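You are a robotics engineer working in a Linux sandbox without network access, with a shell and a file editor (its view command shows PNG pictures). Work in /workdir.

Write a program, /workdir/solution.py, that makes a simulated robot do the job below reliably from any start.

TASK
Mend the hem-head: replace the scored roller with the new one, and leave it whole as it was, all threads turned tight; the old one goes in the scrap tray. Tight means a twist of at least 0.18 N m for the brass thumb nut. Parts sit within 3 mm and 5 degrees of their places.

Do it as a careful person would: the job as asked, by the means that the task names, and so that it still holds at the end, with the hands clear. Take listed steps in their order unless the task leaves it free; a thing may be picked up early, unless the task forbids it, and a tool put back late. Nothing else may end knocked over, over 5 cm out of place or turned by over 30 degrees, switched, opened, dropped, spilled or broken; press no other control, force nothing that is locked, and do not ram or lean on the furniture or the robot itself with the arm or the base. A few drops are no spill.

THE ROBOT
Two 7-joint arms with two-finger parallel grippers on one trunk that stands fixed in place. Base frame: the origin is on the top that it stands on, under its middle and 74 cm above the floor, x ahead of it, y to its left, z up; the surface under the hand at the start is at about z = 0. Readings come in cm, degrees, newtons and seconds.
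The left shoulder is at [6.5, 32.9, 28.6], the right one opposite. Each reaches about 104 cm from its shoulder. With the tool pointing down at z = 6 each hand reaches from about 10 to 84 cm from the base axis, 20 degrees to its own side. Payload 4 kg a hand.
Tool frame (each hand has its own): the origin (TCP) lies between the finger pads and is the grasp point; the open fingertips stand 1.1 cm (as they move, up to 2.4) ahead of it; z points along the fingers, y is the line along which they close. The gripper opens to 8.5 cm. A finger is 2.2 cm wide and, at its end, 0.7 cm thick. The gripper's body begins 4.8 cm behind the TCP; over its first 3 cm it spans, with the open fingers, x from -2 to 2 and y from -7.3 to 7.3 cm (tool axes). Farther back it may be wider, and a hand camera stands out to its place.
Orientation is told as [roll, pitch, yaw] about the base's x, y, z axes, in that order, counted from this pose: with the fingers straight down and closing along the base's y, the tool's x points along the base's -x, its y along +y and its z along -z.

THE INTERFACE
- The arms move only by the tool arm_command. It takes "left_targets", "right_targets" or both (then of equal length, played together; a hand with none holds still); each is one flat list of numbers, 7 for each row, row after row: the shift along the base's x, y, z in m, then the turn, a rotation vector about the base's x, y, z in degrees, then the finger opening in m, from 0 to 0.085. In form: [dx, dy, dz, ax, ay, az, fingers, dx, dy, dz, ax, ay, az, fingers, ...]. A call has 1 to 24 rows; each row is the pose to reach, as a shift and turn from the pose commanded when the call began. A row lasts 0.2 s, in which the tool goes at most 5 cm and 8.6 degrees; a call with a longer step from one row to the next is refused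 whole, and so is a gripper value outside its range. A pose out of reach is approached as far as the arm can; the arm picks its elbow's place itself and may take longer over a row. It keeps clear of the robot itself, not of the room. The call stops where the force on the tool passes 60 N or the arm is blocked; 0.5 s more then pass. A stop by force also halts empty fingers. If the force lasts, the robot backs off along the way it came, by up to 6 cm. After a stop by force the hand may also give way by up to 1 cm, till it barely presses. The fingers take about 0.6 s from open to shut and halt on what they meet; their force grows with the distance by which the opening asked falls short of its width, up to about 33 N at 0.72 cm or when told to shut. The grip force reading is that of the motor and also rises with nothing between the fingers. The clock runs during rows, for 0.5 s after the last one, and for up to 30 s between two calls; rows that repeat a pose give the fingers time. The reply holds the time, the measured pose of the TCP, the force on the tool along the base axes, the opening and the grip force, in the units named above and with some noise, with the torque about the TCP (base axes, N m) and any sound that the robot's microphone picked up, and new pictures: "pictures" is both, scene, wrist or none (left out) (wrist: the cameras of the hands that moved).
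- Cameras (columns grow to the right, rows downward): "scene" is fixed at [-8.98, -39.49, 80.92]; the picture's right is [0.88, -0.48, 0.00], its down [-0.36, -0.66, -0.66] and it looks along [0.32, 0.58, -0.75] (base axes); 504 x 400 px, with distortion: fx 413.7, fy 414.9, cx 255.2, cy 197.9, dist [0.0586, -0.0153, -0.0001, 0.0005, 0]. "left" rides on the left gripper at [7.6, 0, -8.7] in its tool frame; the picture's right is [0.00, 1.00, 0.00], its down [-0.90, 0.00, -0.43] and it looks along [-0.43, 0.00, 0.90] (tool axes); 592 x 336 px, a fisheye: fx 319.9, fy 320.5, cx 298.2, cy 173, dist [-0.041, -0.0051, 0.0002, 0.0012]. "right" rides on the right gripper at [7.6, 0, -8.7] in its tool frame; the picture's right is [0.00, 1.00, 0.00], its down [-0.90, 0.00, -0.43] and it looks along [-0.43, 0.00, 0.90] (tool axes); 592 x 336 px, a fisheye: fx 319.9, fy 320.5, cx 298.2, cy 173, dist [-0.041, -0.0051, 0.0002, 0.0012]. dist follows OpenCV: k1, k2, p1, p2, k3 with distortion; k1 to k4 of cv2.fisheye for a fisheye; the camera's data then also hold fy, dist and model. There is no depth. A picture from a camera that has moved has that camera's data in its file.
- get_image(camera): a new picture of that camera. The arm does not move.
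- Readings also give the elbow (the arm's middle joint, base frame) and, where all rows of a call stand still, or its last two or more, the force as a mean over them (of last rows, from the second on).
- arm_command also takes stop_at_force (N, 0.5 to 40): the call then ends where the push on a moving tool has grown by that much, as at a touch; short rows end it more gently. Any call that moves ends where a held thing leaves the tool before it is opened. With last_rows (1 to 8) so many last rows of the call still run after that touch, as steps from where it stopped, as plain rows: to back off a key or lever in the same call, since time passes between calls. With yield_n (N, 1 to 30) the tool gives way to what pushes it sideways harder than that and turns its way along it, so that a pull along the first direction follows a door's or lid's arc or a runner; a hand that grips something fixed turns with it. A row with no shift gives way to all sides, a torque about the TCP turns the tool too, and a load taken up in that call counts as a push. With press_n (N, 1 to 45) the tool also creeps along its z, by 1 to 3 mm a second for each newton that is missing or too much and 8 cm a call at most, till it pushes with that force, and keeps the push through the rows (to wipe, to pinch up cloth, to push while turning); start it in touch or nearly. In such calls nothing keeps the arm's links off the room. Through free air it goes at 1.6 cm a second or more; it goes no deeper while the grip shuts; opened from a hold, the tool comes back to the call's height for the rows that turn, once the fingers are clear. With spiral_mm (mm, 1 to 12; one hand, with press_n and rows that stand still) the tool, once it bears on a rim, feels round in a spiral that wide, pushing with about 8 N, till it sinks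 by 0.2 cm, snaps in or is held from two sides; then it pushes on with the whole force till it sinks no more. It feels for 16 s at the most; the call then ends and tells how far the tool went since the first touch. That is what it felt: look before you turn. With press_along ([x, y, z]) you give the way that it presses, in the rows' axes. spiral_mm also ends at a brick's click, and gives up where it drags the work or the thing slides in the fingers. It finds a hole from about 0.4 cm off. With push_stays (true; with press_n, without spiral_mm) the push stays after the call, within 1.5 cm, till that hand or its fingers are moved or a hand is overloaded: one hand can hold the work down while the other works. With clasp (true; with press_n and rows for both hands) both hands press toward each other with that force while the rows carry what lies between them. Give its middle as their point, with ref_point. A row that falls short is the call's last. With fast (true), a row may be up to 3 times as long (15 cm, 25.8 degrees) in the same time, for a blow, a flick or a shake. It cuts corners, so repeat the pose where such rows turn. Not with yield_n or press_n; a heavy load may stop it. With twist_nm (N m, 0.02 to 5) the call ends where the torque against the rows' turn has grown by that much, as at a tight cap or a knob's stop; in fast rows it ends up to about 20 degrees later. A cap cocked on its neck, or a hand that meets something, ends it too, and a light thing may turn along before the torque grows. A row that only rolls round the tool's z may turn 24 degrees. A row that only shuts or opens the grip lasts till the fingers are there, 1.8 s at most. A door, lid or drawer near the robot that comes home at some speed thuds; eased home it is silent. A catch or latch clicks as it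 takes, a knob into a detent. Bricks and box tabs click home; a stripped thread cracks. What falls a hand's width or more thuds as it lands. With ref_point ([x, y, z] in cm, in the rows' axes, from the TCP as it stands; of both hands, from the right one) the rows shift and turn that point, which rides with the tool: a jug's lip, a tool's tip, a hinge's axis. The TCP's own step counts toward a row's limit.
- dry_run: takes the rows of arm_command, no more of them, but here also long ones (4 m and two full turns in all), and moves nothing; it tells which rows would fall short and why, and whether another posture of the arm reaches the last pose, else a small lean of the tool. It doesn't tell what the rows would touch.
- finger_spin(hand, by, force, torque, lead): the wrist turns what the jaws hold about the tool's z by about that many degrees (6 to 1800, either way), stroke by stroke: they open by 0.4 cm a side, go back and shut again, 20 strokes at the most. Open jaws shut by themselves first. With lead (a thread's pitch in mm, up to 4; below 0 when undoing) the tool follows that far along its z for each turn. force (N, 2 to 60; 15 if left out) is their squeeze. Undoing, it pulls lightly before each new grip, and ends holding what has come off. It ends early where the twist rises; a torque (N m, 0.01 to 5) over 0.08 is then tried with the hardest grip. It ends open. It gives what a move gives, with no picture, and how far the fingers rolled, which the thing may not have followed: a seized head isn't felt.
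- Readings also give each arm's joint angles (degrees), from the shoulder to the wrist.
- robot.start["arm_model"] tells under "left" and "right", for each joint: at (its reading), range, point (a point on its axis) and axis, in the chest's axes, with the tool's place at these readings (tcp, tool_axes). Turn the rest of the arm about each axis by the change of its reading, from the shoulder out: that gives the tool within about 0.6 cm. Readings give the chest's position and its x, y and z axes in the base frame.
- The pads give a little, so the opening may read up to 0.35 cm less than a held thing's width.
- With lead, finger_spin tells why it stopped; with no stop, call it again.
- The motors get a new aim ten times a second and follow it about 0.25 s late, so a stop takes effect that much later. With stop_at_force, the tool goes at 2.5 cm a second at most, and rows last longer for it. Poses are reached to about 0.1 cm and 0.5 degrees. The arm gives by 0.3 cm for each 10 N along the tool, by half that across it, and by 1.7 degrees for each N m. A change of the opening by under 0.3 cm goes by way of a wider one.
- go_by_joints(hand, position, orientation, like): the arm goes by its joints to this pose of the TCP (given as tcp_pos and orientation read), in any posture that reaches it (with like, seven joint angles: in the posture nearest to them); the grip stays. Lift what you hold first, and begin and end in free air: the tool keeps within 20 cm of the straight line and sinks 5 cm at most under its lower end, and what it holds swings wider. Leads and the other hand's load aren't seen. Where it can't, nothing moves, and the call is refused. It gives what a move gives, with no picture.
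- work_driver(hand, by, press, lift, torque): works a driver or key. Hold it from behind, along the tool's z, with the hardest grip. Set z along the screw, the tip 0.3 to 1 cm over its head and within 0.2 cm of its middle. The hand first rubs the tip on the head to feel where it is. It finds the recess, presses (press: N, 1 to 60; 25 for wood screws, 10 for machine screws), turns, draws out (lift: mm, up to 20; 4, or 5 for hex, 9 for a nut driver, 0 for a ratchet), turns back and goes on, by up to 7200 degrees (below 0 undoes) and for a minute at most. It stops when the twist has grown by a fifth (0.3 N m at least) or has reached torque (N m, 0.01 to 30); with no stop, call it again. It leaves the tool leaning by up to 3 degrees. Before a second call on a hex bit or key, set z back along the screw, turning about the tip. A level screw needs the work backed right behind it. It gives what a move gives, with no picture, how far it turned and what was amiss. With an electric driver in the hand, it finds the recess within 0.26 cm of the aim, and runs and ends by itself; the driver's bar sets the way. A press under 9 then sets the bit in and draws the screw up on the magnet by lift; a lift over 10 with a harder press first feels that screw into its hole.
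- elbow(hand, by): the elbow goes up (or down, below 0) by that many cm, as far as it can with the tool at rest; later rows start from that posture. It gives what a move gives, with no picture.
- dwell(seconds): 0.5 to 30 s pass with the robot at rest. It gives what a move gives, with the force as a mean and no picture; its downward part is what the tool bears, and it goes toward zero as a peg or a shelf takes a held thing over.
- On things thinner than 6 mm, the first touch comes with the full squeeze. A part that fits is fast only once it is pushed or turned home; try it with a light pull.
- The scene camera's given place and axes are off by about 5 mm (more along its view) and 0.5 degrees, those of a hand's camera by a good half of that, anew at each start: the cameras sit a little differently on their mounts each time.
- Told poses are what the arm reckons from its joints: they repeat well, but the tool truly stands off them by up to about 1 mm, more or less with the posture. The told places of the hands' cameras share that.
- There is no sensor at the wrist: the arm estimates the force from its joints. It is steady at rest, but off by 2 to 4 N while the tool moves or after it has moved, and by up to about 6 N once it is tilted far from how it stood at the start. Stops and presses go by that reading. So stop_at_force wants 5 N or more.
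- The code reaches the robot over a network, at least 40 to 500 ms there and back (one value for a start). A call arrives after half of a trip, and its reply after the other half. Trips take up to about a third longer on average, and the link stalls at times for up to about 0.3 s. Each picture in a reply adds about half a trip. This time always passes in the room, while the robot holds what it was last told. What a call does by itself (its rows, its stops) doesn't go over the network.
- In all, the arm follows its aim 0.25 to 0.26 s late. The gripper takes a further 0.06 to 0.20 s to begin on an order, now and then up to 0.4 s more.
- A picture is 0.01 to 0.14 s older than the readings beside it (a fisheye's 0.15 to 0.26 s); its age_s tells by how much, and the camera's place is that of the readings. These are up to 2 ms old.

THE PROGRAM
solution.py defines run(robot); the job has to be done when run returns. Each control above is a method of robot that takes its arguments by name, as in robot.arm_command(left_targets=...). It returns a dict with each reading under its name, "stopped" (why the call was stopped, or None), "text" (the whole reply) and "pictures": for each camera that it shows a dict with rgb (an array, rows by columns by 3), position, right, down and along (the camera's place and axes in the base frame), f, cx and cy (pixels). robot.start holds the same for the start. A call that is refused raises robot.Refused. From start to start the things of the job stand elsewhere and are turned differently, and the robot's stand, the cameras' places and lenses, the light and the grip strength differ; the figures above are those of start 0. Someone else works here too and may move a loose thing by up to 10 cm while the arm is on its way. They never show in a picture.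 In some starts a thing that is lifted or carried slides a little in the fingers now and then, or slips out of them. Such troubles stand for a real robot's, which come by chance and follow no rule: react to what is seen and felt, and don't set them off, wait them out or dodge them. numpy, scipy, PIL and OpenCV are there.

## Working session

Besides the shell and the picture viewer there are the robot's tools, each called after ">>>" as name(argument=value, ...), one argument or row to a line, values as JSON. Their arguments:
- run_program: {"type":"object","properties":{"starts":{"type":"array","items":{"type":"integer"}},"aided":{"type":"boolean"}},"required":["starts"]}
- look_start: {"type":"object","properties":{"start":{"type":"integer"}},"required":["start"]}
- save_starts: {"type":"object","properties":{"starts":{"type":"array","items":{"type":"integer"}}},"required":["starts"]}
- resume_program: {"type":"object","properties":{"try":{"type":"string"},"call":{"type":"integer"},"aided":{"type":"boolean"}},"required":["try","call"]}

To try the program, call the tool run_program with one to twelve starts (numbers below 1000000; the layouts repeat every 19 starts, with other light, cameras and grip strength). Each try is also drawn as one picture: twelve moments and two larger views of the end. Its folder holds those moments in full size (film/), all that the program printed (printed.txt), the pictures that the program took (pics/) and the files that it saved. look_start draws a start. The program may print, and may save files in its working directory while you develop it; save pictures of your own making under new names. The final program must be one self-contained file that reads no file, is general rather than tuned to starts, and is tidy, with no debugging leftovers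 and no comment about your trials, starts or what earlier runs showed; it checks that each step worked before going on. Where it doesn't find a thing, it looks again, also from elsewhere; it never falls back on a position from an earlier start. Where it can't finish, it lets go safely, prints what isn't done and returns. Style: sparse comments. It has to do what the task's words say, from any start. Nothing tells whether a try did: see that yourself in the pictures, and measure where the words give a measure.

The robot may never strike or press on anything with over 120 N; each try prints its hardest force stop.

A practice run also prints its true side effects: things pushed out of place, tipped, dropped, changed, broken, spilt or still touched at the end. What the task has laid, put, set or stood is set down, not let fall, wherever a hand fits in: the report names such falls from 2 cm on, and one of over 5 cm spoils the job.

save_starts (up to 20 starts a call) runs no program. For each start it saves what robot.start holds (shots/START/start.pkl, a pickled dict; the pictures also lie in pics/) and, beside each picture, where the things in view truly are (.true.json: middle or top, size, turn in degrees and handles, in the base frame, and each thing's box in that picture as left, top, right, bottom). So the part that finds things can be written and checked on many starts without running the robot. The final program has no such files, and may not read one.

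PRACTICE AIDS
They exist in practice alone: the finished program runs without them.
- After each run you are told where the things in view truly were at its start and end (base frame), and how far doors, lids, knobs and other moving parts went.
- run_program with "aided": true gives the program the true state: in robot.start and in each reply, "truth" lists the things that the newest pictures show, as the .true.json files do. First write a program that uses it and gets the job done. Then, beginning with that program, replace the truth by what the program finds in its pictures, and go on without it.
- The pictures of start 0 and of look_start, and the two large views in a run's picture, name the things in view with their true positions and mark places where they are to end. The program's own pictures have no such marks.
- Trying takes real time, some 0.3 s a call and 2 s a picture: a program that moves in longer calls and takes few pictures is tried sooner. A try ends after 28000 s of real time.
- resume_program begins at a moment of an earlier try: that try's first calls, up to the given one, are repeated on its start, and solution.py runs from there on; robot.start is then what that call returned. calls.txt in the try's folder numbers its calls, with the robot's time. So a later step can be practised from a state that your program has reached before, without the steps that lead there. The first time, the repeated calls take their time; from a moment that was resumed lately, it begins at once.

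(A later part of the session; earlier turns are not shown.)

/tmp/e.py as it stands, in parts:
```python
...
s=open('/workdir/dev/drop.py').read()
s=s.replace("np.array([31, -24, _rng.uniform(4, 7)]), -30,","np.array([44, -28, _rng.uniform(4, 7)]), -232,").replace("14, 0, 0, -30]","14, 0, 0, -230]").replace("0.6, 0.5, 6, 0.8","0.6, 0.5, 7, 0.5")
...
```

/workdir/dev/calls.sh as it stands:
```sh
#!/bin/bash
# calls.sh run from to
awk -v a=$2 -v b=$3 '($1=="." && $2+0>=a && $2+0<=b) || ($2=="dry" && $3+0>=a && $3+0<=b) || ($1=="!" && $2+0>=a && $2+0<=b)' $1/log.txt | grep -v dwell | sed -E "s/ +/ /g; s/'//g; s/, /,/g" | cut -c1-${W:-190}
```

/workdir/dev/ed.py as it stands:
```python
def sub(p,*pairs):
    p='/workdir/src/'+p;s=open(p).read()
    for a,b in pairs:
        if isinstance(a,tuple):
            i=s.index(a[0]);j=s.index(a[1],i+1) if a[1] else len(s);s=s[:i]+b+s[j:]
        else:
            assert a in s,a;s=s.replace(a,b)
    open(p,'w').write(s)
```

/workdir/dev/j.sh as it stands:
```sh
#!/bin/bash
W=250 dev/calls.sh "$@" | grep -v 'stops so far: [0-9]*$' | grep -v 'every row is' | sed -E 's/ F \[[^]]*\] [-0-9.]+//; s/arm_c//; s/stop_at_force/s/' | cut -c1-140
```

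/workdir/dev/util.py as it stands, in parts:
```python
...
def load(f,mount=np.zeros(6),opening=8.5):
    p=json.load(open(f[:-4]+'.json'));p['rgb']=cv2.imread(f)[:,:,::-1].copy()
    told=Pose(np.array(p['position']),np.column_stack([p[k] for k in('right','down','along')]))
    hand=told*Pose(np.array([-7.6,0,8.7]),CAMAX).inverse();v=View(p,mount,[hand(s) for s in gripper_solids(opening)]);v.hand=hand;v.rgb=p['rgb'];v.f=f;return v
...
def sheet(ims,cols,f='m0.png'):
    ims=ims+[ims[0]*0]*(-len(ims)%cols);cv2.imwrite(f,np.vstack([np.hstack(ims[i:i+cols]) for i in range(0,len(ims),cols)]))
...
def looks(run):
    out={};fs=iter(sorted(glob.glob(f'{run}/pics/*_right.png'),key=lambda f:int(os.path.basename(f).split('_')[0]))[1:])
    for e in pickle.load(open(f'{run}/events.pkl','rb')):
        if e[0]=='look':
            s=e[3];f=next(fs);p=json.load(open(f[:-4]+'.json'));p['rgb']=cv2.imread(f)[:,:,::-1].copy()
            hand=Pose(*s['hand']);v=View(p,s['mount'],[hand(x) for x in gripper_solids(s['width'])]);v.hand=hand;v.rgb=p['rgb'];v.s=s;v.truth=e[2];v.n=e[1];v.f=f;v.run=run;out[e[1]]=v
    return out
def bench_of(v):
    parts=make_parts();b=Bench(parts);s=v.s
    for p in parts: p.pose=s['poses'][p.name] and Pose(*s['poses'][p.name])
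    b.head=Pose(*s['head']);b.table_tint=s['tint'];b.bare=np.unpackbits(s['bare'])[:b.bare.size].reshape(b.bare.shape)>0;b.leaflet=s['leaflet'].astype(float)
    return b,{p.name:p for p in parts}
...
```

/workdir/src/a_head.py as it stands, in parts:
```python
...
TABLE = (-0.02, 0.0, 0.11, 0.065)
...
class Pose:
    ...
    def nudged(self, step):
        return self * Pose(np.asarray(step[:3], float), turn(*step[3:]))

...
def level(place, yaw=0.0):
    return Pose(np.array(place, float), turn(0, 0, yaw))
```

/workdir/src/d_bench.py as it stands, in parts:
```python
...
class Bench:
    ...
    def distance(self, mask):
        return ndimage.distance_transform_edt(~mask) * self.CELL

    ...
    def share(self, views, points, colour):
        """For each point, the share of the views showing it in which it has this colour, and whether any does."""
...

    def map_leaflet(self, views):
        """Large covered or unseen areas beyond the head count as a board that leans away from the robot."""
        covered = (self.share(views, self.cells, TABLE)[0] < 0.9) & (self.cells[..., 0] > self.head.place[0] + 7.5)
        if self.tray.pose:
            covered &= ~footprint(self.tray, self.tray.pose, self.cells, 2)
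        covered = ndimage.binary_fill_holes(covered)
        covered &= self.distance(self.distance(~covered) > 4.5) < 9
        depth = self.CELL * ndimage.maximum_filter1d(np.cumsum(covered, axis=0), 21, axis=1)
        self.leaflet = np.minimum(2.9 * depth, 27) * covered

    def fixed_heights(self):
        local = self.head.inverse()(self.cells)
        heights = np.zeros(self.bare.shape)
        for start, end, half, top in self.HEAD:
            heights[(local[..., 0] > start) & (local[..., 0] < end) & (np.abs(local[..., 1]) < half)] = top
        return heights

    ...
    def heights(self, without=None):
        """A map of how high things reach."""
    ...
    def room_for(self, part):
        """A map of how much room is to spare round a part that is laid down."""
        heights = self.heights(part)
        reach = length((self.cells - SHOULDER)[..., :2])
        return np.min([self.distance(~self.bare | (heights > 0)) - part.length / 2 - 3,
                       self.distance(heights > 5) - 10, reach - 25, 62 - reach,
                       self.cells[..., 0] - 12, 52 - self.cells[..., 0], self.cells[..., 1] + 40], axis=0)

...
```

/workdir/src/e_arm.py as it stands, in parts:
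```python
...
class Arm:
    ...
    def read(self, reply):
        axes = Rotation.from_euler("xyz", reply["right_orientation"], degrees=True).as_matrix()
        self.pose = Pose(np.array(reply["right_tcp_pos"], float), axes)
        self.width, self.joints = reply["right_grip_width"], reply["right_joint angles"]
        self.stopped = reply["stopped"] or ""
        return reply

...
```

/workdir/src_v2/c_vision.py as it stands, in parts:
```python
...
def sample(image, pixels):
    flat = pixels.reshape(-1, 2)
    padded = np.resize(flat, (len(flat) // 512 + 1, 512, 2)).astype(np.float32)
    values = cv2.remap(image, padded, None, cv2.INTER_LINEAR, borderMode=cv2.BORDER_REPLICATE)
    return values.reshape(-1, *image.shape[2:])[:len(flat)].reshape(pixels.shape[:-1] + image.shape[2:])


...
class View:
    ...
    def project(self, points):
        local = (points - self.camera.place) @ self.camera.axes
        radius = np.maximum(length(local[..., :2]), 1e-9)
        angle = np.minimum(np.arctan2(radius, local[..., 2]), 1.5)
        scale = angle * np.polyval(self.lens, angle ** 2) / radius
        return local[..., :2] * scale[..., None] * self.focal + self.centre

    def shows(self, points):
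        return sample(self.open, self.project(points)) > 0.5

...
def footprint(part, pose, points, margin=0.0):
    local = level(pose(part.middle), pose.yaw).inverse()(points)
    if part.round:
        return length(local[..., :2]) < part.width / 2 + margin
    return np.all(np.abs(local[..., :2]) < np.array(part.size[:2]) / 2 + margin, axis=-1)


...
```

```bash
cd /workdir; MAX=70 python3 dev/rep.py 'runs/024*' | grep -v -e confirm -e regard -e "lower gap" | sed -E 's/ err \[[^]]*\]//; s/array//g; s/yaw [-0-9.]+$//; s/^ *DROP[^|]*\| ==//; s/ t 0$//; s/right hand out of reach: //' | cut -c1-130
```

```text
## runs/024_start4
 DROP shaft nut [ 18.95 26.01 16.66 0. 0. -150. ] call 149
  search shaft nut | fallen 163 shaft nut 0.76 [18.99 26. 12.8 ] T 0 true [19.0, 26.0, 12.8] tilt 0 
 DROP bevelled roller [ 26.59 12.2 8.26 -0. -0. -207.78] call 224
  search bevelled  | fallen 238 bevelled roller 0.86 [25.71 13.85 0.9 ] T 0 true [25.7, 13.9, 0.9] tilt 0 
 DROP spacer [ 26.8 8.95 8.61 0.07 -0.03 -118.89] call 274
  search spacer | fallen 287 spacer 0.86 [23.46 13.81 0.6 ] T 0 true [23.4, 13.8, 0.6] tilt 180 
  refit post nut | ! 499 the right wrist leant on something, up to 18 N | stopped in row 12 (right hand): the arm was blocked
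## runs/024_start6
 DROP post nut [ 44. -28. 6.78 -72.71 -56.81 -232. ] call 88
  search post nut | fallen 101 post nut 0.79 [ 49.61 -34.69 0.9 ] T 180 true [49.6, -34.6, 0.9] tilt 180 
  lay_aside post n | choose [ 49.91 -34.86 2.94 11.57 16.31 -215.35] (([5.85]), ([2.5]))
  lay_aside post n | choose [ 20.65 -3.39 1.93 -55.92 -46.92 -230. ] (([2.12]), ([3.2]))
  search post nut | fallen 136 post nut 0.65 [21.3 -5.6 1.5] T 90 true [21.3, -5.5, 1.5] tilt 90 
 DROP bridge [ 22.26 2.04 12.5 35.42 -22.63 -122.57] call 218
  DROP bridge [ 22 | ! 219 row 7 (row 7: joint 4 at its end ; short by 0.9 cm and 9.0 degrees)
 DROP bevelled roller [ 26.35 -8.78 9.73 9.23 -50.67 -169.69] call 242
  DROP bevelled ro | ! 243 row 6 (row 6: joint 4 at its end ; short by 0.3 cm and 3.0 degrees)
 DROP spacer [ 16.06 -0.26 10.07 15.99 -33.2 -154.29] call 265
  search spacer | fallen 279 spacer 0.87 [17.51 -1.83 1.3 ] T 90 true [17.6, -1.8, 1.2] tilt 90 
  lay_aside spacer | choose [ 17.92 -1.64 2.82 -8.89 17.91 -153.6 ] (([0.5]), ([6.]))
  lay_aside spacer | choose [ 45.07 -36.89 1.91 -53.09 -44.55 -230. ] (([6.71]), ([1.8]))
 DROP scored roller [ 14.57 -1.27 11.8 -6.83 1.92 -144.55] call 318
  search scored ro | fallen 333 scored roller 0.81 [14.9 0.2 1. ] T 0 true [14.9, 0.3, 1.0] tilt 0 
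  refit new roller | choose [28.19 1.74 2.88 0. 0. 0. ] (([1.8]), ([4.5]))
  refit new roller | choose [28.18 1.74 2.88 0. 0. 0. ] (([1.8]), ([4.5]))
  search bridge | fallen 437 bridge 0.86 [ 23.69 -21.02 0.6 ] T 0 true [23.7, -21.0, 0.6] tilt 0 
  search bridge | choose [ 23.78 -20.94 2.72 -3.37 4.97 -158.59] (([5.]), ([4.12]))
  refit post nut | choose [ 21.57 -5.9 2.94 15.58 12.54 -231.18] (([2.83]), ([6.18]))
  lay_aside post n | choose [ 21.1 -3.93 1.92 -52.97 -44.45 -230. ] (([3.35]), ([3.35]))
## runs/024_start10
 DROP bridge [ 22.92 3.68 10.95 -0. 0. -129.06] call 168
  search bridge | fallen 182 bridge 0.87 [22.34 5.72 2.21] T 14 true [22.4, 5.6, 2.1] tilt 5 
  lay_aside bridge | choose [ 22.54 5.82 3.88 -6.7 7.43 -137.96] (([0.5]), ([2.69]))
  lay_aside bridge | choose [ 25.61 -6.95 2.45 -2.15 4.61 -155. ] (([5.83]), ([6.8]))
 DROP bevelled roller [ 17.97 10.36 16.11 0.02 -0.02 -142.86] call 219
  search bevelled  | fallen 232 bevelled roller 0.67 [19.56 -6.09 0.9 ] T 180 true [19.6, -6.1, 0.9] tilt 180 
  lay_aside bevell | choose [ 20.18 -6.16 2.46 6.06 39.54 -188.71] (([1.41]), ([1.5]))
  lay_aside bevell | choose [ 44.82 -15.59 2.94 -55.92 -46.92 -230. ] (([7.43]), ([2.5]))
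  search bevelled  | fallen 272 bevelled roller 0.84 [ 44.26 -14.4 0.9 ] T 0 true [44.3, -14.5, 0.9] tilt 0 
 DROP spacer [ 29.59 9.08 11.77 15.58 -18.57 -140. ] call 289
  search spacer | fallen 303 spacer 0.67 [32.36 12.72 1.3 ] T 90 true [32.4, 12.6, 1.2] tilt 90 
  lay_aside spacer | choose [ 31.78 12.39 2.82 12.58 -27.23 -155.21] (([1.5]), ([4.5]))
  lay_aside spacer | choose [ 46.71 -27.99 2.56 -32.77 22.94 -125. ] (([9.5]), ([3.5]))
 DROP scored roller [ 44. -28. 5.87 -68.97 -53.88 -232. ] call 341
  search scored ro | fallen 355 scored roller 0.81 [ 40.21 -23.66 1. ] T 0 true [40.3, -23.7, 1.0] tilt 180 
  refit new roller | choose [31.26 19.85 2.88 0. 0. 0. ] (([2.5]), ([2.06]))
  refit new roller | choose [31.17 19.86 2.88 0. 0. 0. ] (([2.5]), ([2.06]))
 DROP shaft nut [ 25.01 6.46 12.26 0. 0. -150. ] call 474
  search shaft nut | fallen 488 shaft nut 0.51 [30.54 5.23 0.9 ] T 180 true [30.5, 5.2, 0.9] tilt 180 
  search shaft nut | fallen 497 shaft nut 0.6 [30.43 5.23 0.9 ] T 180 true [30.5, 5.2, 0.9] tilt 180 
  refit shaft nut | choose [ 30.53 5.85 2.94 -29.6 4.87 -99.34] (([2.5]), ([2.5]))
  lay_aside shaft  | choose [ 44.57 -15.3 1.81 -55.92 -46.92 -230. ] (([8.25]), ([2.5]))
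  search shaft nut | fallen 525 shaft nut 0.58 [ 48.93 -14.44 1.5 ] T 90 true [49.0, -14.5, 1.5] tilt 90 
  search shaft nut | fallen 535 shaft nut 0.55 [ 48.91 -14.48 1.5 ] T 90 true [49.0, -14.5, 1.5] tilt 90 
  search shaft nut | choose [ 49.21 -14.79 2.94 14.35 13.93 -225.87] (([8.25]), ([4.]))
  lay_aside shaft  | choose [ 45.13 -15.96 1.99 -51.24 -43. -230. ] (([8.63]), ([3.16]))
## runs/024_start13
 DROP post nut [ 13.51 9. 10.86 -0.01 -0.1 -185. ] call 85
  search post nut | fallen 99 post nut 0.78 [14.12 11.4 0.9 ] T 0 true [14.2, 11.4, 0.9] tilt 0 
 DROP bridge [ 36.95 2.45 11.01 33.78 -46.69 -144.13] call 201
  DROP bridge [ 36 | ! 202 row 10 (row 10: joint 4 at its end ; short by 0.3 cm and 6.0 degrees)
## runs/024_start14
 DROP bridge [ 32.9 -2.25 24.37 -0.03 0.06 -134.95] call 169
  search bridge | fallen 183 bridge 0.87 [28.71 1.74 0.6 ] T 0 true [28.7, 1.7, 0.6] tilt 0 
  lay_aside bridge | choose [ 28.56 2.12 2.81 -18.56 -7.45 -68.12] (([1.]), ([2.]))
  lay_aside bridge | choose [ 39.51 -12.04 2.84 1.74 19.92 -185. ] (([5.1]), ([4.27]))
 DROP bevelled roller [ 23.34 4.94 14.5 18.57 -34.25 -151.54] call 217
  search bevelled  | fallen 231 bevelled roller 0.85 [34.42 4.03 0.9 ] T 0 true [34.4, 4.0, 0.9] tilt 0 
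  lay_aside bevell | choose [ 33.74 3.99 2.46 0. -40. -180. ] (([-2.]), ([1.]))
  lay_aside bevell | choose [ 45.79 -25.54 2.5 -36.25 -16.9 -245. ] (([11.24]), ([4.47]))
 DROP spacer [ 22.65 4.42 10.07 17.12 -4. -103.33] call 267
  search spacer | fallen 282 spacer 0.73 [23.28 6.56 1.3 ] T 90 true [23.2, 6.6, 1.2] tilt 90 
  lay_aside spacer | choose [ 23.43 6.97 2.82 -17.79 9.15 -117.22] (([-1.5]), ([1.58]))
  search spacer | fallen 312 spacer 0.64 [18.43 8.17 1.44] T 37 true [21.3, 6.1, 1.2] tilt 90 
  lay_aside spacer | choose [ 21.57 6.71 2.82 -26.64 13.8 -117.39] (([-1.5]), ([0.5]))
  search spacer | fallen 347 spacer 0.7 [19.97 5.62 1.3 ] T 90 true [20.0, 5.6, 1.2] tilt 90 
  search spacer | choose [ 20.36 6.34 2.74 -35.43 18.57 -117.66] (([-0.5]), ([0.71]))
  search spacer | fallen 383 spacer 0.56 [16.39 8.27 1.2 ] T 39 true [17.8, 6.0, 1.2] tilt 90 
  search spacer | choose [ 17.75 5.88 2.75 9.96 -0.85 -274.9 ] (([1.58]), ([6.08]))
  search spacer | choose [ 37.12 -33.63 1.79 -72.72 6.36 -275. ] (([2.5]), ([2.06]))
 DROP scored roller [ 44. -28. 4.99 -67.15 -52.47 -232. ] call 425
  search scored ro | fallen 439 scored roller 0.73 [ 43.18 -31.11 2.81] T 90 true [43.2, -31.1, 2.8] tilt 90 
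  lay_aside scored | choose [ 31.86 -23.08 1.8 5.95 68.06 -5. ] (([3.5]), ([2.06]))
  lay_aside scored | ! 467 the right forearm leant on something, up to 29 N | stopped in row 1 (right hand): the arm was blocked (
  lay_aside scored | ! 468 the right forearm leant on something, up to 10 N |
 DROP new roller [ 6.35 18.65 10.77 0. 0. -150. ] call 505
  search new rolle | ! 510 row 7 (row 7: the arm would meet the other arm; short by 0.0 cm and 9.0 degrees) |
  search new rolle | fallen 518 new roller 0.67 [ 6.52 18.57 1. ] T 0 true [6.5, 18.6, 1.0] tilt 0 
  search new rolle | ! 525 row 8 (row 8: the arm would meet the other arm; short by 0.0 cm and 5.0 degrees) |
  search new rolle | fallen 524 new roller 0.56 [ 6.5 18.61 1. ] T 0 true [6.5, 18.6, 1.0] tilt 0 
  search bevelled  | fallen 575 bevelled roller 0.9 [ 46.6 -25.1 0.9] T 0 true [46.6, -25.1, 0.9] tilt 0 
  refit shaft nut | find 625 shaft nut 0.38 [17.8 8.37 0. ] [0. 0. 0.] true [17.9, 8.4, 1.2] tilt 47 
  search shaft nut | fallen 634 shaft nut 0.69 [17.92 8.47 1.3 ] T 46 true [17.9, 8.4, 1.2] tilt 47 
  search shaft nut | choose [ 17.95 8. 2.94 19.74 3.2 -260.79] (([1.]), ([5.]))
  lay_aside shaft  | choose [ 40.9 -31.58 2.63 -16.9 36.25 -155. ] (([13.5]), ([3.]))
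## runs/024_start16
 DROP post nut [ 16.04 2.99 10.86 0.03 0.09 -200. ] call 85
  search post nut | fallen 99 post nut 0.8 [17.85 4.86 1.3 ] T 46 true [17.9, 4.8, 1.2] tilt 46 
  lay_aside post n | choose [ 33.79 -34.44 3.1 -24.22 -9.51 -215. ] (([7.21]), ([5.15]))
  search post nut | fallen 137 post nut 0.78 [ 33.51 -35.18 0.9 ] T 0 true [33.4, -35.2, 0.9] tilt 0 
 DROP shaft nut [ 18.45 14.16 16.68 -0. -0.01 -157.14] call 201
  search shaft nut | fallen 215 shaft nut 0.74 [18.93 16.04 12.84] T 0 true [19.0, 16.0, 12.8] tilt 0 
 DROP bridge [ 25. 6.63 17.5 30.38 -8.44 -105.46] call 265
  search bridge | fallen 280 bridge 0.89 [29.29 8.28 0.6 ] T 0 true [29.3, 8.2, 0.6] tilt 0 
  lay_aside bridge | choose [ 29.02 8.99 2.73 -37.49 -13.94 -249.61] (([-2.5]), ([0.5]))
  lay_aside bridge | choose [ 45.52 -37.43 2.98 -30.64 -25.71 -230. ] (([7.76]), ([2.24]))
 DROP bevelled roller [ 22.72 2.26 13.85 -0. -0. -165.62] call 321
  search bevelled  | fallen 336 bevelled roller 0.88 [22.05 5.12 0.9 ] T 0 true [22.1, 5.1, 0.9] tilt 0 
 DROP new roller [ 44. -28. 4.96 -70.07 -54.74 -232. ] call 415
  search new rolle | fallen 428 new roller 0.66 [ 43.08 -24.67 1. ] T 0 true [43.0, -24.7, 1.0] tilt 180 
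  refit new roller | choose [ 43.04 -25.11 3.16 30. 0. -270. ] (([1.41]), ([2.06]))
```

```bash
cd /workdir && dev/j.sh runs/024_start4 494 503 | cut -c1-130; echo; dev/j.sh runs/024_start13 200 208| cut -c1-130; echo; dev/j.sh runs/024_start14 464 470| cut -c1-130; echo; tail -12 runs/024_start16/log.txt | cut -c1-200;  dev/j.sh runs/024_start16 436 446| cut -c1-130
```

```text
 . 494  {s: 8} 958.9 [20.78,12.1,2.68] [0.2,-0.2,-150.1] w 4.52 0.1 j [64,45,-12,100,15,37,-54] 
 . 497  962.1 [20.78,12.07,2.71] [-0.1,0.2,-150.1] w 2.87 29.1 j [64,44,-12,100,15,37,-55] 
 . 498  967.0 [36.73,-15.42,6.94] [42.0,54.7,176.3] w 2.87 28.3 j [92,62,30,112,34,54,-124] 
 . 499  970.3 [44.04,-28.11,8.42] [-177.7,85.8,-49.7] w 2.87 28.7 j [94,93,46,114,35,46,-156] STOP
 ! 499 the right wrist leant on something,up to 18 N | stops so far: 1 | stopped in row 12 (right hand): the arm was blocked; the 
 . 500  971.8 [43.31,-26.82,11.01] [115.6,87.5,-116.5] w 2.87 28.8 j [95,86,47,117,36,46,-152] 
 . 501  {s: 15} 981.4 [43.28,-26.86,32.96] [117.0,87.5,-115.1] w 2.87 28.7 j [102,57,68,126,52,53,-135] 
 . 502 go_by {position: [32.0,-10.0,33.0],orientation: [0,0,-150.0],like: [41.49646835521554,5.445662203966435,0.0,96.519942190641
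 . 503  994.7 [18.95,33.22,16.66] [-0.2,0.5,-150.1] w 2.87 28.9 j [78,59,-1,37,2,84,-50] 

 . 201  413.6 [35.14,4.67,9.48] [0.0,0.2,-138.8] w 2.99 27.4 j [60,37,11,98,-9,46,-3] 
 . 202  417.1 [36.8,2.71,11.03] [0.4,51.7,-143.6] w 2.99 27.7 j [56,39,-9,145,-29,-57,4] 
 ! 202 right hand out of reach,approached as far as the arm can: row 10 (row 10: joint 4 at its end (1 is at the shoulder); short 
 . 203  418.8 [36.37,3.22,11.01] [1.5,38.6,-142.0] w 2.99 27.4 j [51,30,-10,135,-45,-28,26] 
 . 204  {s: 15} 428.3 [36.32,3.19,32.99] [1.5,38.6,-141.9] w 2.99 27.7 j [52,1,-8,114,-151,-32,138] 
 . 206  {s: 15} 429.4 [36.32,3.19,32.96] [1.5,38.6,-141.9] w 2.99 27.4 j [52,1,-8,115,-151,-32,138] 
 . 208  {s: 15} 430.6 [36.32,3.19,32.96] [1.5,38.6,-141.9] w 2.99 27.3 j [52,1,-8,115,-151,-32,138] 

 . 464  {s: 6} 858.7 [31.86,-23.09,2.16] [-0.1,67.4,-5.2] w 5.58 43.8 j [-4,74,-20,80,1,94,159] STOP
 . 465  {s: 6} 860.1 [31.9,-23.08,2.1] [0.2,67.1,-5.1] w 5.58 43.1 j [-4,74,-20,80,1,93,159] STOP
 . 466  861.7 [31.88,-23.08,2.09] [0.2,67.0,-5.1] w 7.1 0.1 j [-4,74,-20,80,1,93,159] 
 . 467  862.7 [32.79,-23.26,2.87] [0.0,68.4,-5.1] w 7.1 0.0 j [-4,75,-21,77,1,97,159] STOP
 ! 467 the right forearm leant on something,up to 29 N | stops so far: 1 | stopped in row 1 (right hand): the arm was blocked (for
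 . 468  863.7 [31.82,-23.08,2.43] [0.0,68.4,-5.1] w 7.1 0.0 j [-4,75,-21,79,1,95,159] 
 . 469  864.5 [31.84,-23.09,2.44] [0.0,68.4,-5.1] w 7.1 0.1 j [-4,75,-21,79,1,95,159] 

== refit new roller call 453 t 870.0
== lay_aside new roller call 453 t 870.0
      . dry 454 right hand would fall short: row 12, 13 (row 12: joint 6, 7 at its end (1 is at the shoulder); short by 0.1 cm and 15.0 degrees; another posture of the arm reaches the last pose)
      . dry 455 right hand would fall short: row 12, 13 (row 12: joint 6, 7 at its end (1 is at the shoulder); short by 0.1 cm and 18.0 degrees; another posture of the arm reaches the last pose)
== retire call 455 t 870.0
== lay_aside new roller call 455 t 870.0
      . dry 456 right hand would fall short: row 12, 13 (row 12: joint 6, 7 at its end (1 is at the shoulder); short by 0.1 cm and 15.0 degrees; another posture of the arm reaches the last pose)
      . dry 457 right hand would fall short: row 12, 13 (row 12: joint 6, 7 at its end (1 is at the shoulder); short by 0.1 cm and 18.0 degrees; another posture of the arm reaches the last pose)
      . 458 arm_c {'stop_at_force': 6} 874.7 [43.06, -25.13, 3.2] [-0.1, -30.0, 90.2] F [-0.4, -0.1, -0.3] 0.05 w 5.59 35.1 j [-15, 42, -5, 120, -50, 35, -33] STOP
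      . 459 arm_c  875.8 [43.06, -25.12, 3.2] [-0.1, -30.0, 90.2] F [0.2, 0.2, 0.1] 0.05 w 7.15 0.0 j [-15, 42, -5, 120, -50, 35, -33] 
      . 460 arm_c  880.7 [37.57, -17.54, 28.84] [-12.9, -7.5, 150.6] F [1.1, 0.5, -0.2] -0.02 w 8.53 0.0 j [5, 5, -9, 107, -15, 65, -38] 
      . 461 arm_c  883.4 [32.01, -9.95, 33.03] [-0.1, 0.2, -150.1] F [0.1, 1.6, -0.7] -0.07 w 8.53 0.1 j [20, 6, -23, 96, 3, 78, -14] 
 . 439  864.7 [43.01,-26.58,5.8] [-0.1,-30.1,90.3] w 7.07 0.0 j [-16,38,-2,119,-46,40,-36] 
 . 440  {s: 8} 866.8 [43.07,-25.06,3.18] [-0.2,-30.0,90.3] w 7.07 0.0 j [-15,42,-5,120,-50,35,-32] 
 . 443  870.0 [43.06,-25.1,3.19] [-0.1,-30.0,90.2] w 5.59 34.3 j [-15,42,-5,120,-50,35,-33] 
 . dry 444 right hand would fall short: row 12,13 (row 12: joint 6,7 at its end (1 is at the shoulder); short by 0.1 cm and 15.0 d
 . dry 445 right hand would fall short: row 12,13 (row 12: joint 6,7 at its end (1 is at the shoulder); short by 0.1 cm and 18.0 d
 . dry 446 right hand would fall short: row 12,13 (row 12: joint 6,7 at its end (1 is at the shoulder); short by 0.1 cm and 15.0 d
```

View /workdir/runs/024_start14/film.png

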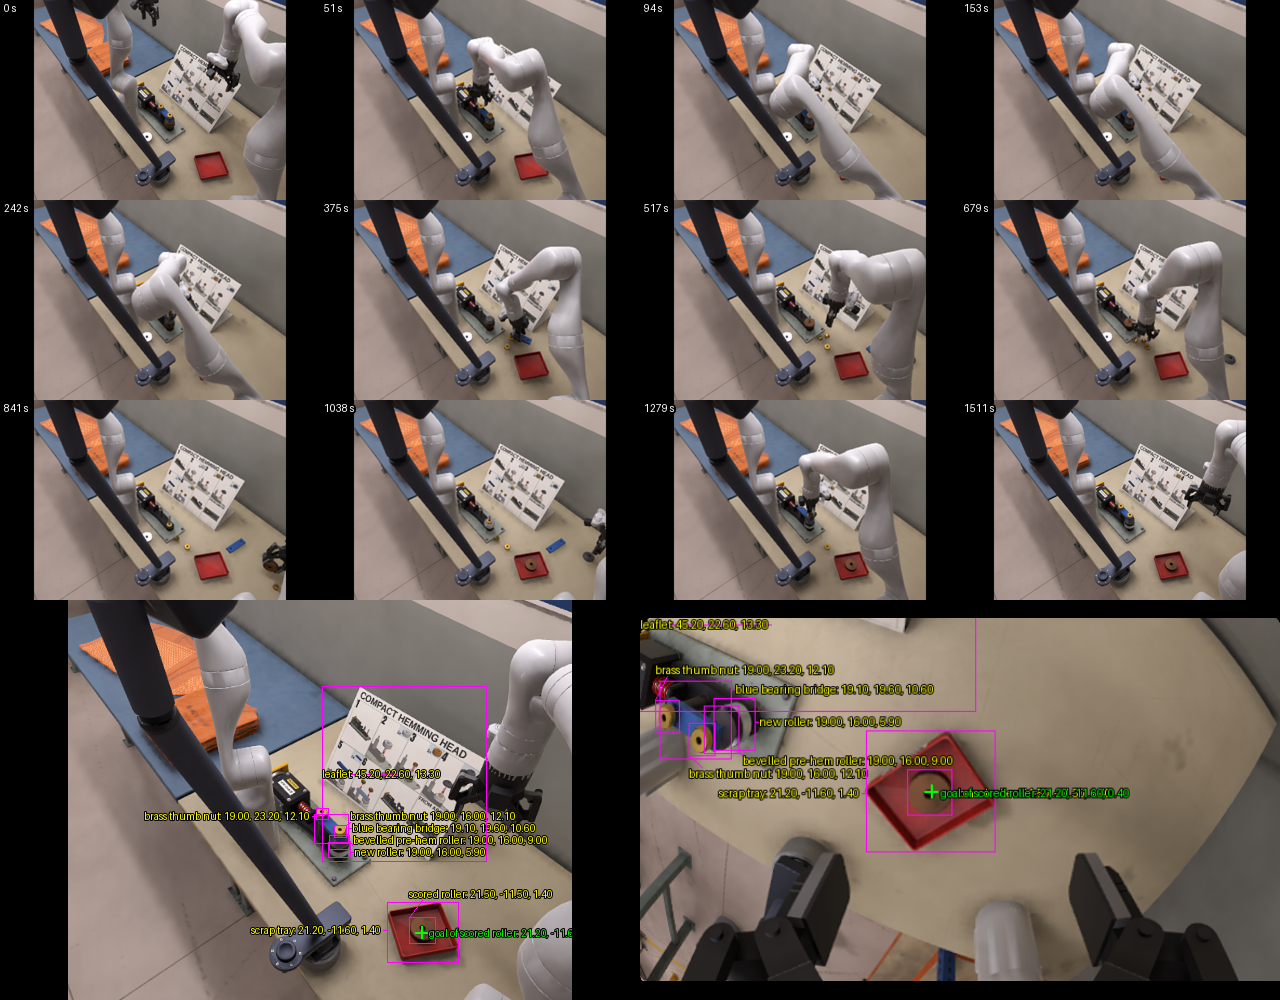

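```bash
cd /workdir && cat > dev/leaf.py <<'E'
import sys,glob,pickle,numpy as np
for r in [r for a in sys.argv[1:] for r in sorted(glob.glob(a))]:
    last={}
    for e in pickle.load(open(r+'/events.pkl','rb')):
        if e[0]!='look':continue
        for t in e[2]:
            if t['name'] in('leaflet','scrap tray') and 'centre' in t:
                c=np.array(t['centre']);l=last.get(t['name'])
                if l and np.abs(c-l[1]).max()>.25:print(r,t['name'],l[0],'->',e[1],l[1],c)
                last[t['name']]=(e[1],c)
E
python3 dev/leaf.py 'runs/02[0-4]*'; cat dev/t3.py | head -30
```

```text
runs/020_start11 leaflet 228 -> 247 [46.5 11.5 13.3] [47.6 13.3 13.3]
runs/020_start17 leaflet 200 -> 214 [46.5  3.3 13.3] [47.   4.  13.3]
runs/020_start2 leaflet 214 -> 224 [41.8 25.1 13.3] [43.  25.2 13.3]
runs/024_start14 leaflet 165 -> 176 [43.4 22.4 13.3] [44.1 22.5 13.3]
runs/024_start14 leaflet 213 -> 225 [44.1 22.5 13.3] [45.2 22.6 13.3]
runs/024_start16 leaflet 289 -> 296 [41.8 11.5 13.3] [42.1 11.4 13.3]
runs/024_start16 leaflet 296 -> 317 [42.1 11.4 13.3] [43.4 11.4 13.3]
exec(open('dev/util.py').read())
ims=[]
for r in sys.argv[1:]:
    L=looks(r);ks=list(L);vs=[L[k] for k in ks[:4]];v=L[ks[9]];b,P=bench_of(v)
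    for w in vs: w.camera=w.told.nudged(v.s['mount'])
    if os.environ.get('RE'): b.bare[:]=0;b.observe(vs);b.map_leaflet(vs)
    acc=sum(sample(w.image,w.project(b.cells))*w.shows(b.cells)[...,None] for w in vs)/np.maximum(sum(w.shows(b.cells)*1 for w in vs),1)[...,None]
    h=b.heights();m=cv2.applyColorMap((np.sqrt(h/27)*255).astype(np.uint8),cv2.COLORMAP_JET)
    room=b.room_for(P['bevelled roller']);m[room>0]=(np.clip(room[room>0]*15+100,0,255))[:,None]
    i=np.vstack([acc[::-1,::-1,::-1].clip(0,255).astype(np.uint8),m[::-1,::-1]]).copy();cv2.putText(i,r[5:],(3,12),0,.4,(0,255,0));ims.append(i)
sheet(ims,6)
```

```bash
cd /workdir && cat > dev/map.py <<'E'
exec(open('dev/util.py').read())
ims=[]
for a in sys.argv[1:]:
    r,n=a.split(':');L=looks(r);ks=list(L);vs=[L[k] for k in ks[:5]];v=L[min(ks,key=lambda k:abs(k-int(n)))];b,P=bench_of(v)
    for w in vs: w.camera=w.told.nudged(v.s['mount'])
    acc=sum(sample(w.image,w.project(b.cells))*w.shows(b.cells)[...,None] for w in vs)/np.maximum(sum(w.shows(b.cells)*1 for w in vs),1)[...,None]
    h=b.heights();m=cv2.applyColorMap((np.sqrt(h/33)*255).astype(np.uint8),cv2.COLORMAP_JET)
    room=b.room_for(P['bevelled roller']);m[room>0]=(np.clip(room[room>0]*15+100,0,255))[:,None]
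    i=np.vstack([acc[::-1,::-1,::-1].clip(0,255).astype(np.uint8),m[::-1,::-1]]).copy();i=cv2.resize(i,None,fx=1.6,fy=1.6);cv2.putText(i,a[5:],(3,12),0,.4,(0,255,0));ims.append(i)
sheet(ims,3)
E
python3 dev/map.py runs/024_start16:437 runs/024_start14:165 runs/024_start6:130
```

```text
(no output)
```

View /workdir/m0.png

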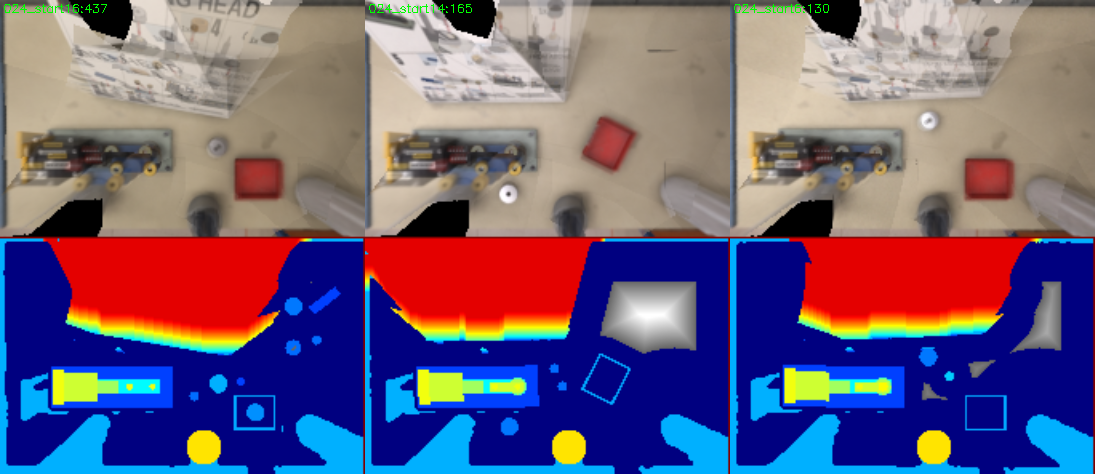

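```bash
cd /workdir && cat > /tmp/e6.py <<'E'
exec(open('/workdir/dev/ed.py').read())
sub('d_bench.py',
(("    def map_leaflet(","    def fixed_heights"),'''    def covered(self, views):
        """The large areas beyond the head that are unseen or not bare in some of these views."""
        covered = (self.share(views, self.cells, TABLE)[0] < 0.9) & (self.cells[..., 0] > self.head.place[0] + 7.5)
        if self.tray.pose:
            covered &= ~footprint(self.tray, self.tray.pose, self.cells, 2)
        covered = ndimage.binary_fill_holes(covered)
        return covered & (self.distance(self.distance(~covered) > 4.5) < 9)

    def map_leaflet(self, views):
        """What covers the table from all sides counts as a board that leans away from the robot."""
        covered = self.covered(views) & np.all([self.distance(self.covered([view])) < 6 for view in views], axis=0)
        depth = self.CELL * ndimage.maximum_filter1d(np.cumsum(covered, axis=0), 21, axis=1)
        self.leaflet = np.minimum(2.9 * depth, 27) * covered

'''))
E
python3 /tmp/e6.py; cat > /tmp/t6.py <<'E'
exec(open('dev/util.py').read())
ims=[]
runs=sorted(glob.glob('runs/02[12]_*')+glob.glob('runs/024*')+glob.glob('runs/020*'))
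for r in runs:
    L=looks(r);ks=list(L);vs=[L[k] for k in ks[:5]];v=L[ks[10]];b,P=bench_of(v)
    for w in vs: w.camera=w.told.nudged(v.s['mount'])
    old=b.leaflet.copy();b.map_leaflet(vs)
    t=[t for w in vs for t in w.truth if t['name']=='leaflet'][0]
    if r==runs[0]:print(t)
    m=cv2.applyColorMap((np.sqrt(b.heights()/33)*255).astype(np.uint8),cv2.COLORMAP_JET);m[(old>0)&(b.leaflet==0)]=90
    s=t['size'];c=level(t['centre'],t['yaw'])([(a*s[0]/2,d*s[1]/2,0) for a,d in((1,1),(1,-1),(-1,-1),(-1,1))])
    cv2.polylines(m,[np.round((c[:,1::-1]-b.LOW[::-1])/.5).astype(np.int32)],True,(255,255,255))
    i=m[::-1,::-1][:110].copy();cv2.putText(i,r[5:],(3,105),0,.4,(0,255,0));ims.append(i)
sheet(ims,5)
E
python3 /tmp/t6.py
```

```text
{'name': 'leaflet', 'centre': [46.5, 11.5, 13.3], 'size': [42.0, 19.3, 26.5], 'yaw': -96.0, 'tilt': 0, 'foot_top_z': [0.0, 26.5]}
```

View /workdir/m0.png

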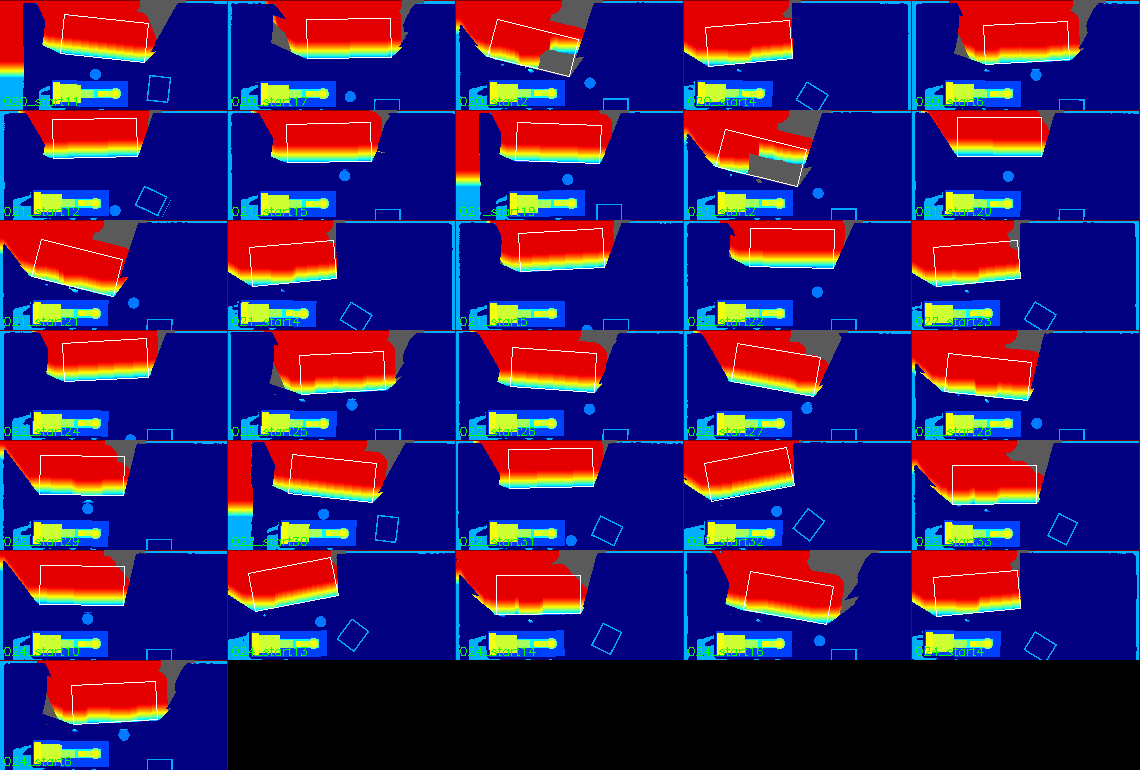

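```bash
cd /workdir && cat > /tmp/e6.py <<'E'
exec(open('/workdir/dev/ed.py').read())
sub('d_bench.py',
("        covered = self.covered(views) & np.all([self.distance(self.covered([view])) < 6 for view in views], axis=0)\n",
"        covered = self.covered(views) & (sum(self.distance(self.covered([view])) > 4 for view in views) < 2)\n"))
E
python3 /tmp/e6.py; python3 /tmp/t6.py >/dev/null
```

```text
(no output)
```

View /workdir/m0.png

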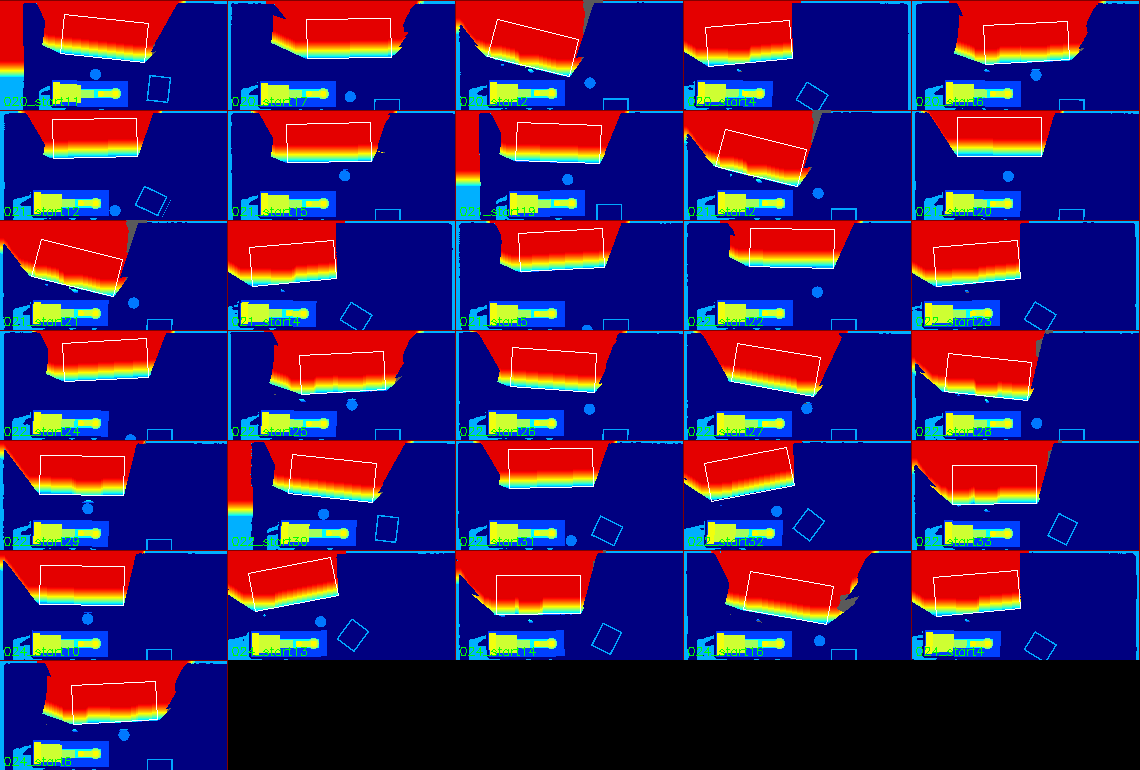

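```bash
cd /workdir && cat > /tmp/e6.py <<'E'
exec(open('/workdir/dev/ed.py').read())
sub('d_bench.py',
("        covered = self.covered(views) & (sum(self.distance(self.covered([view])) > 4 for view in views) < 2)\n",
"""        always = np.all([self.distance(self.covered([view])) < 6 for view in views], axis=0)
        covered = self.covered(views) & always.any(axis=0)
"""))
E
python3 /tmp/e6.py; python3 /tmp/t6.py >/dev/null
```

```text
(no output)
```

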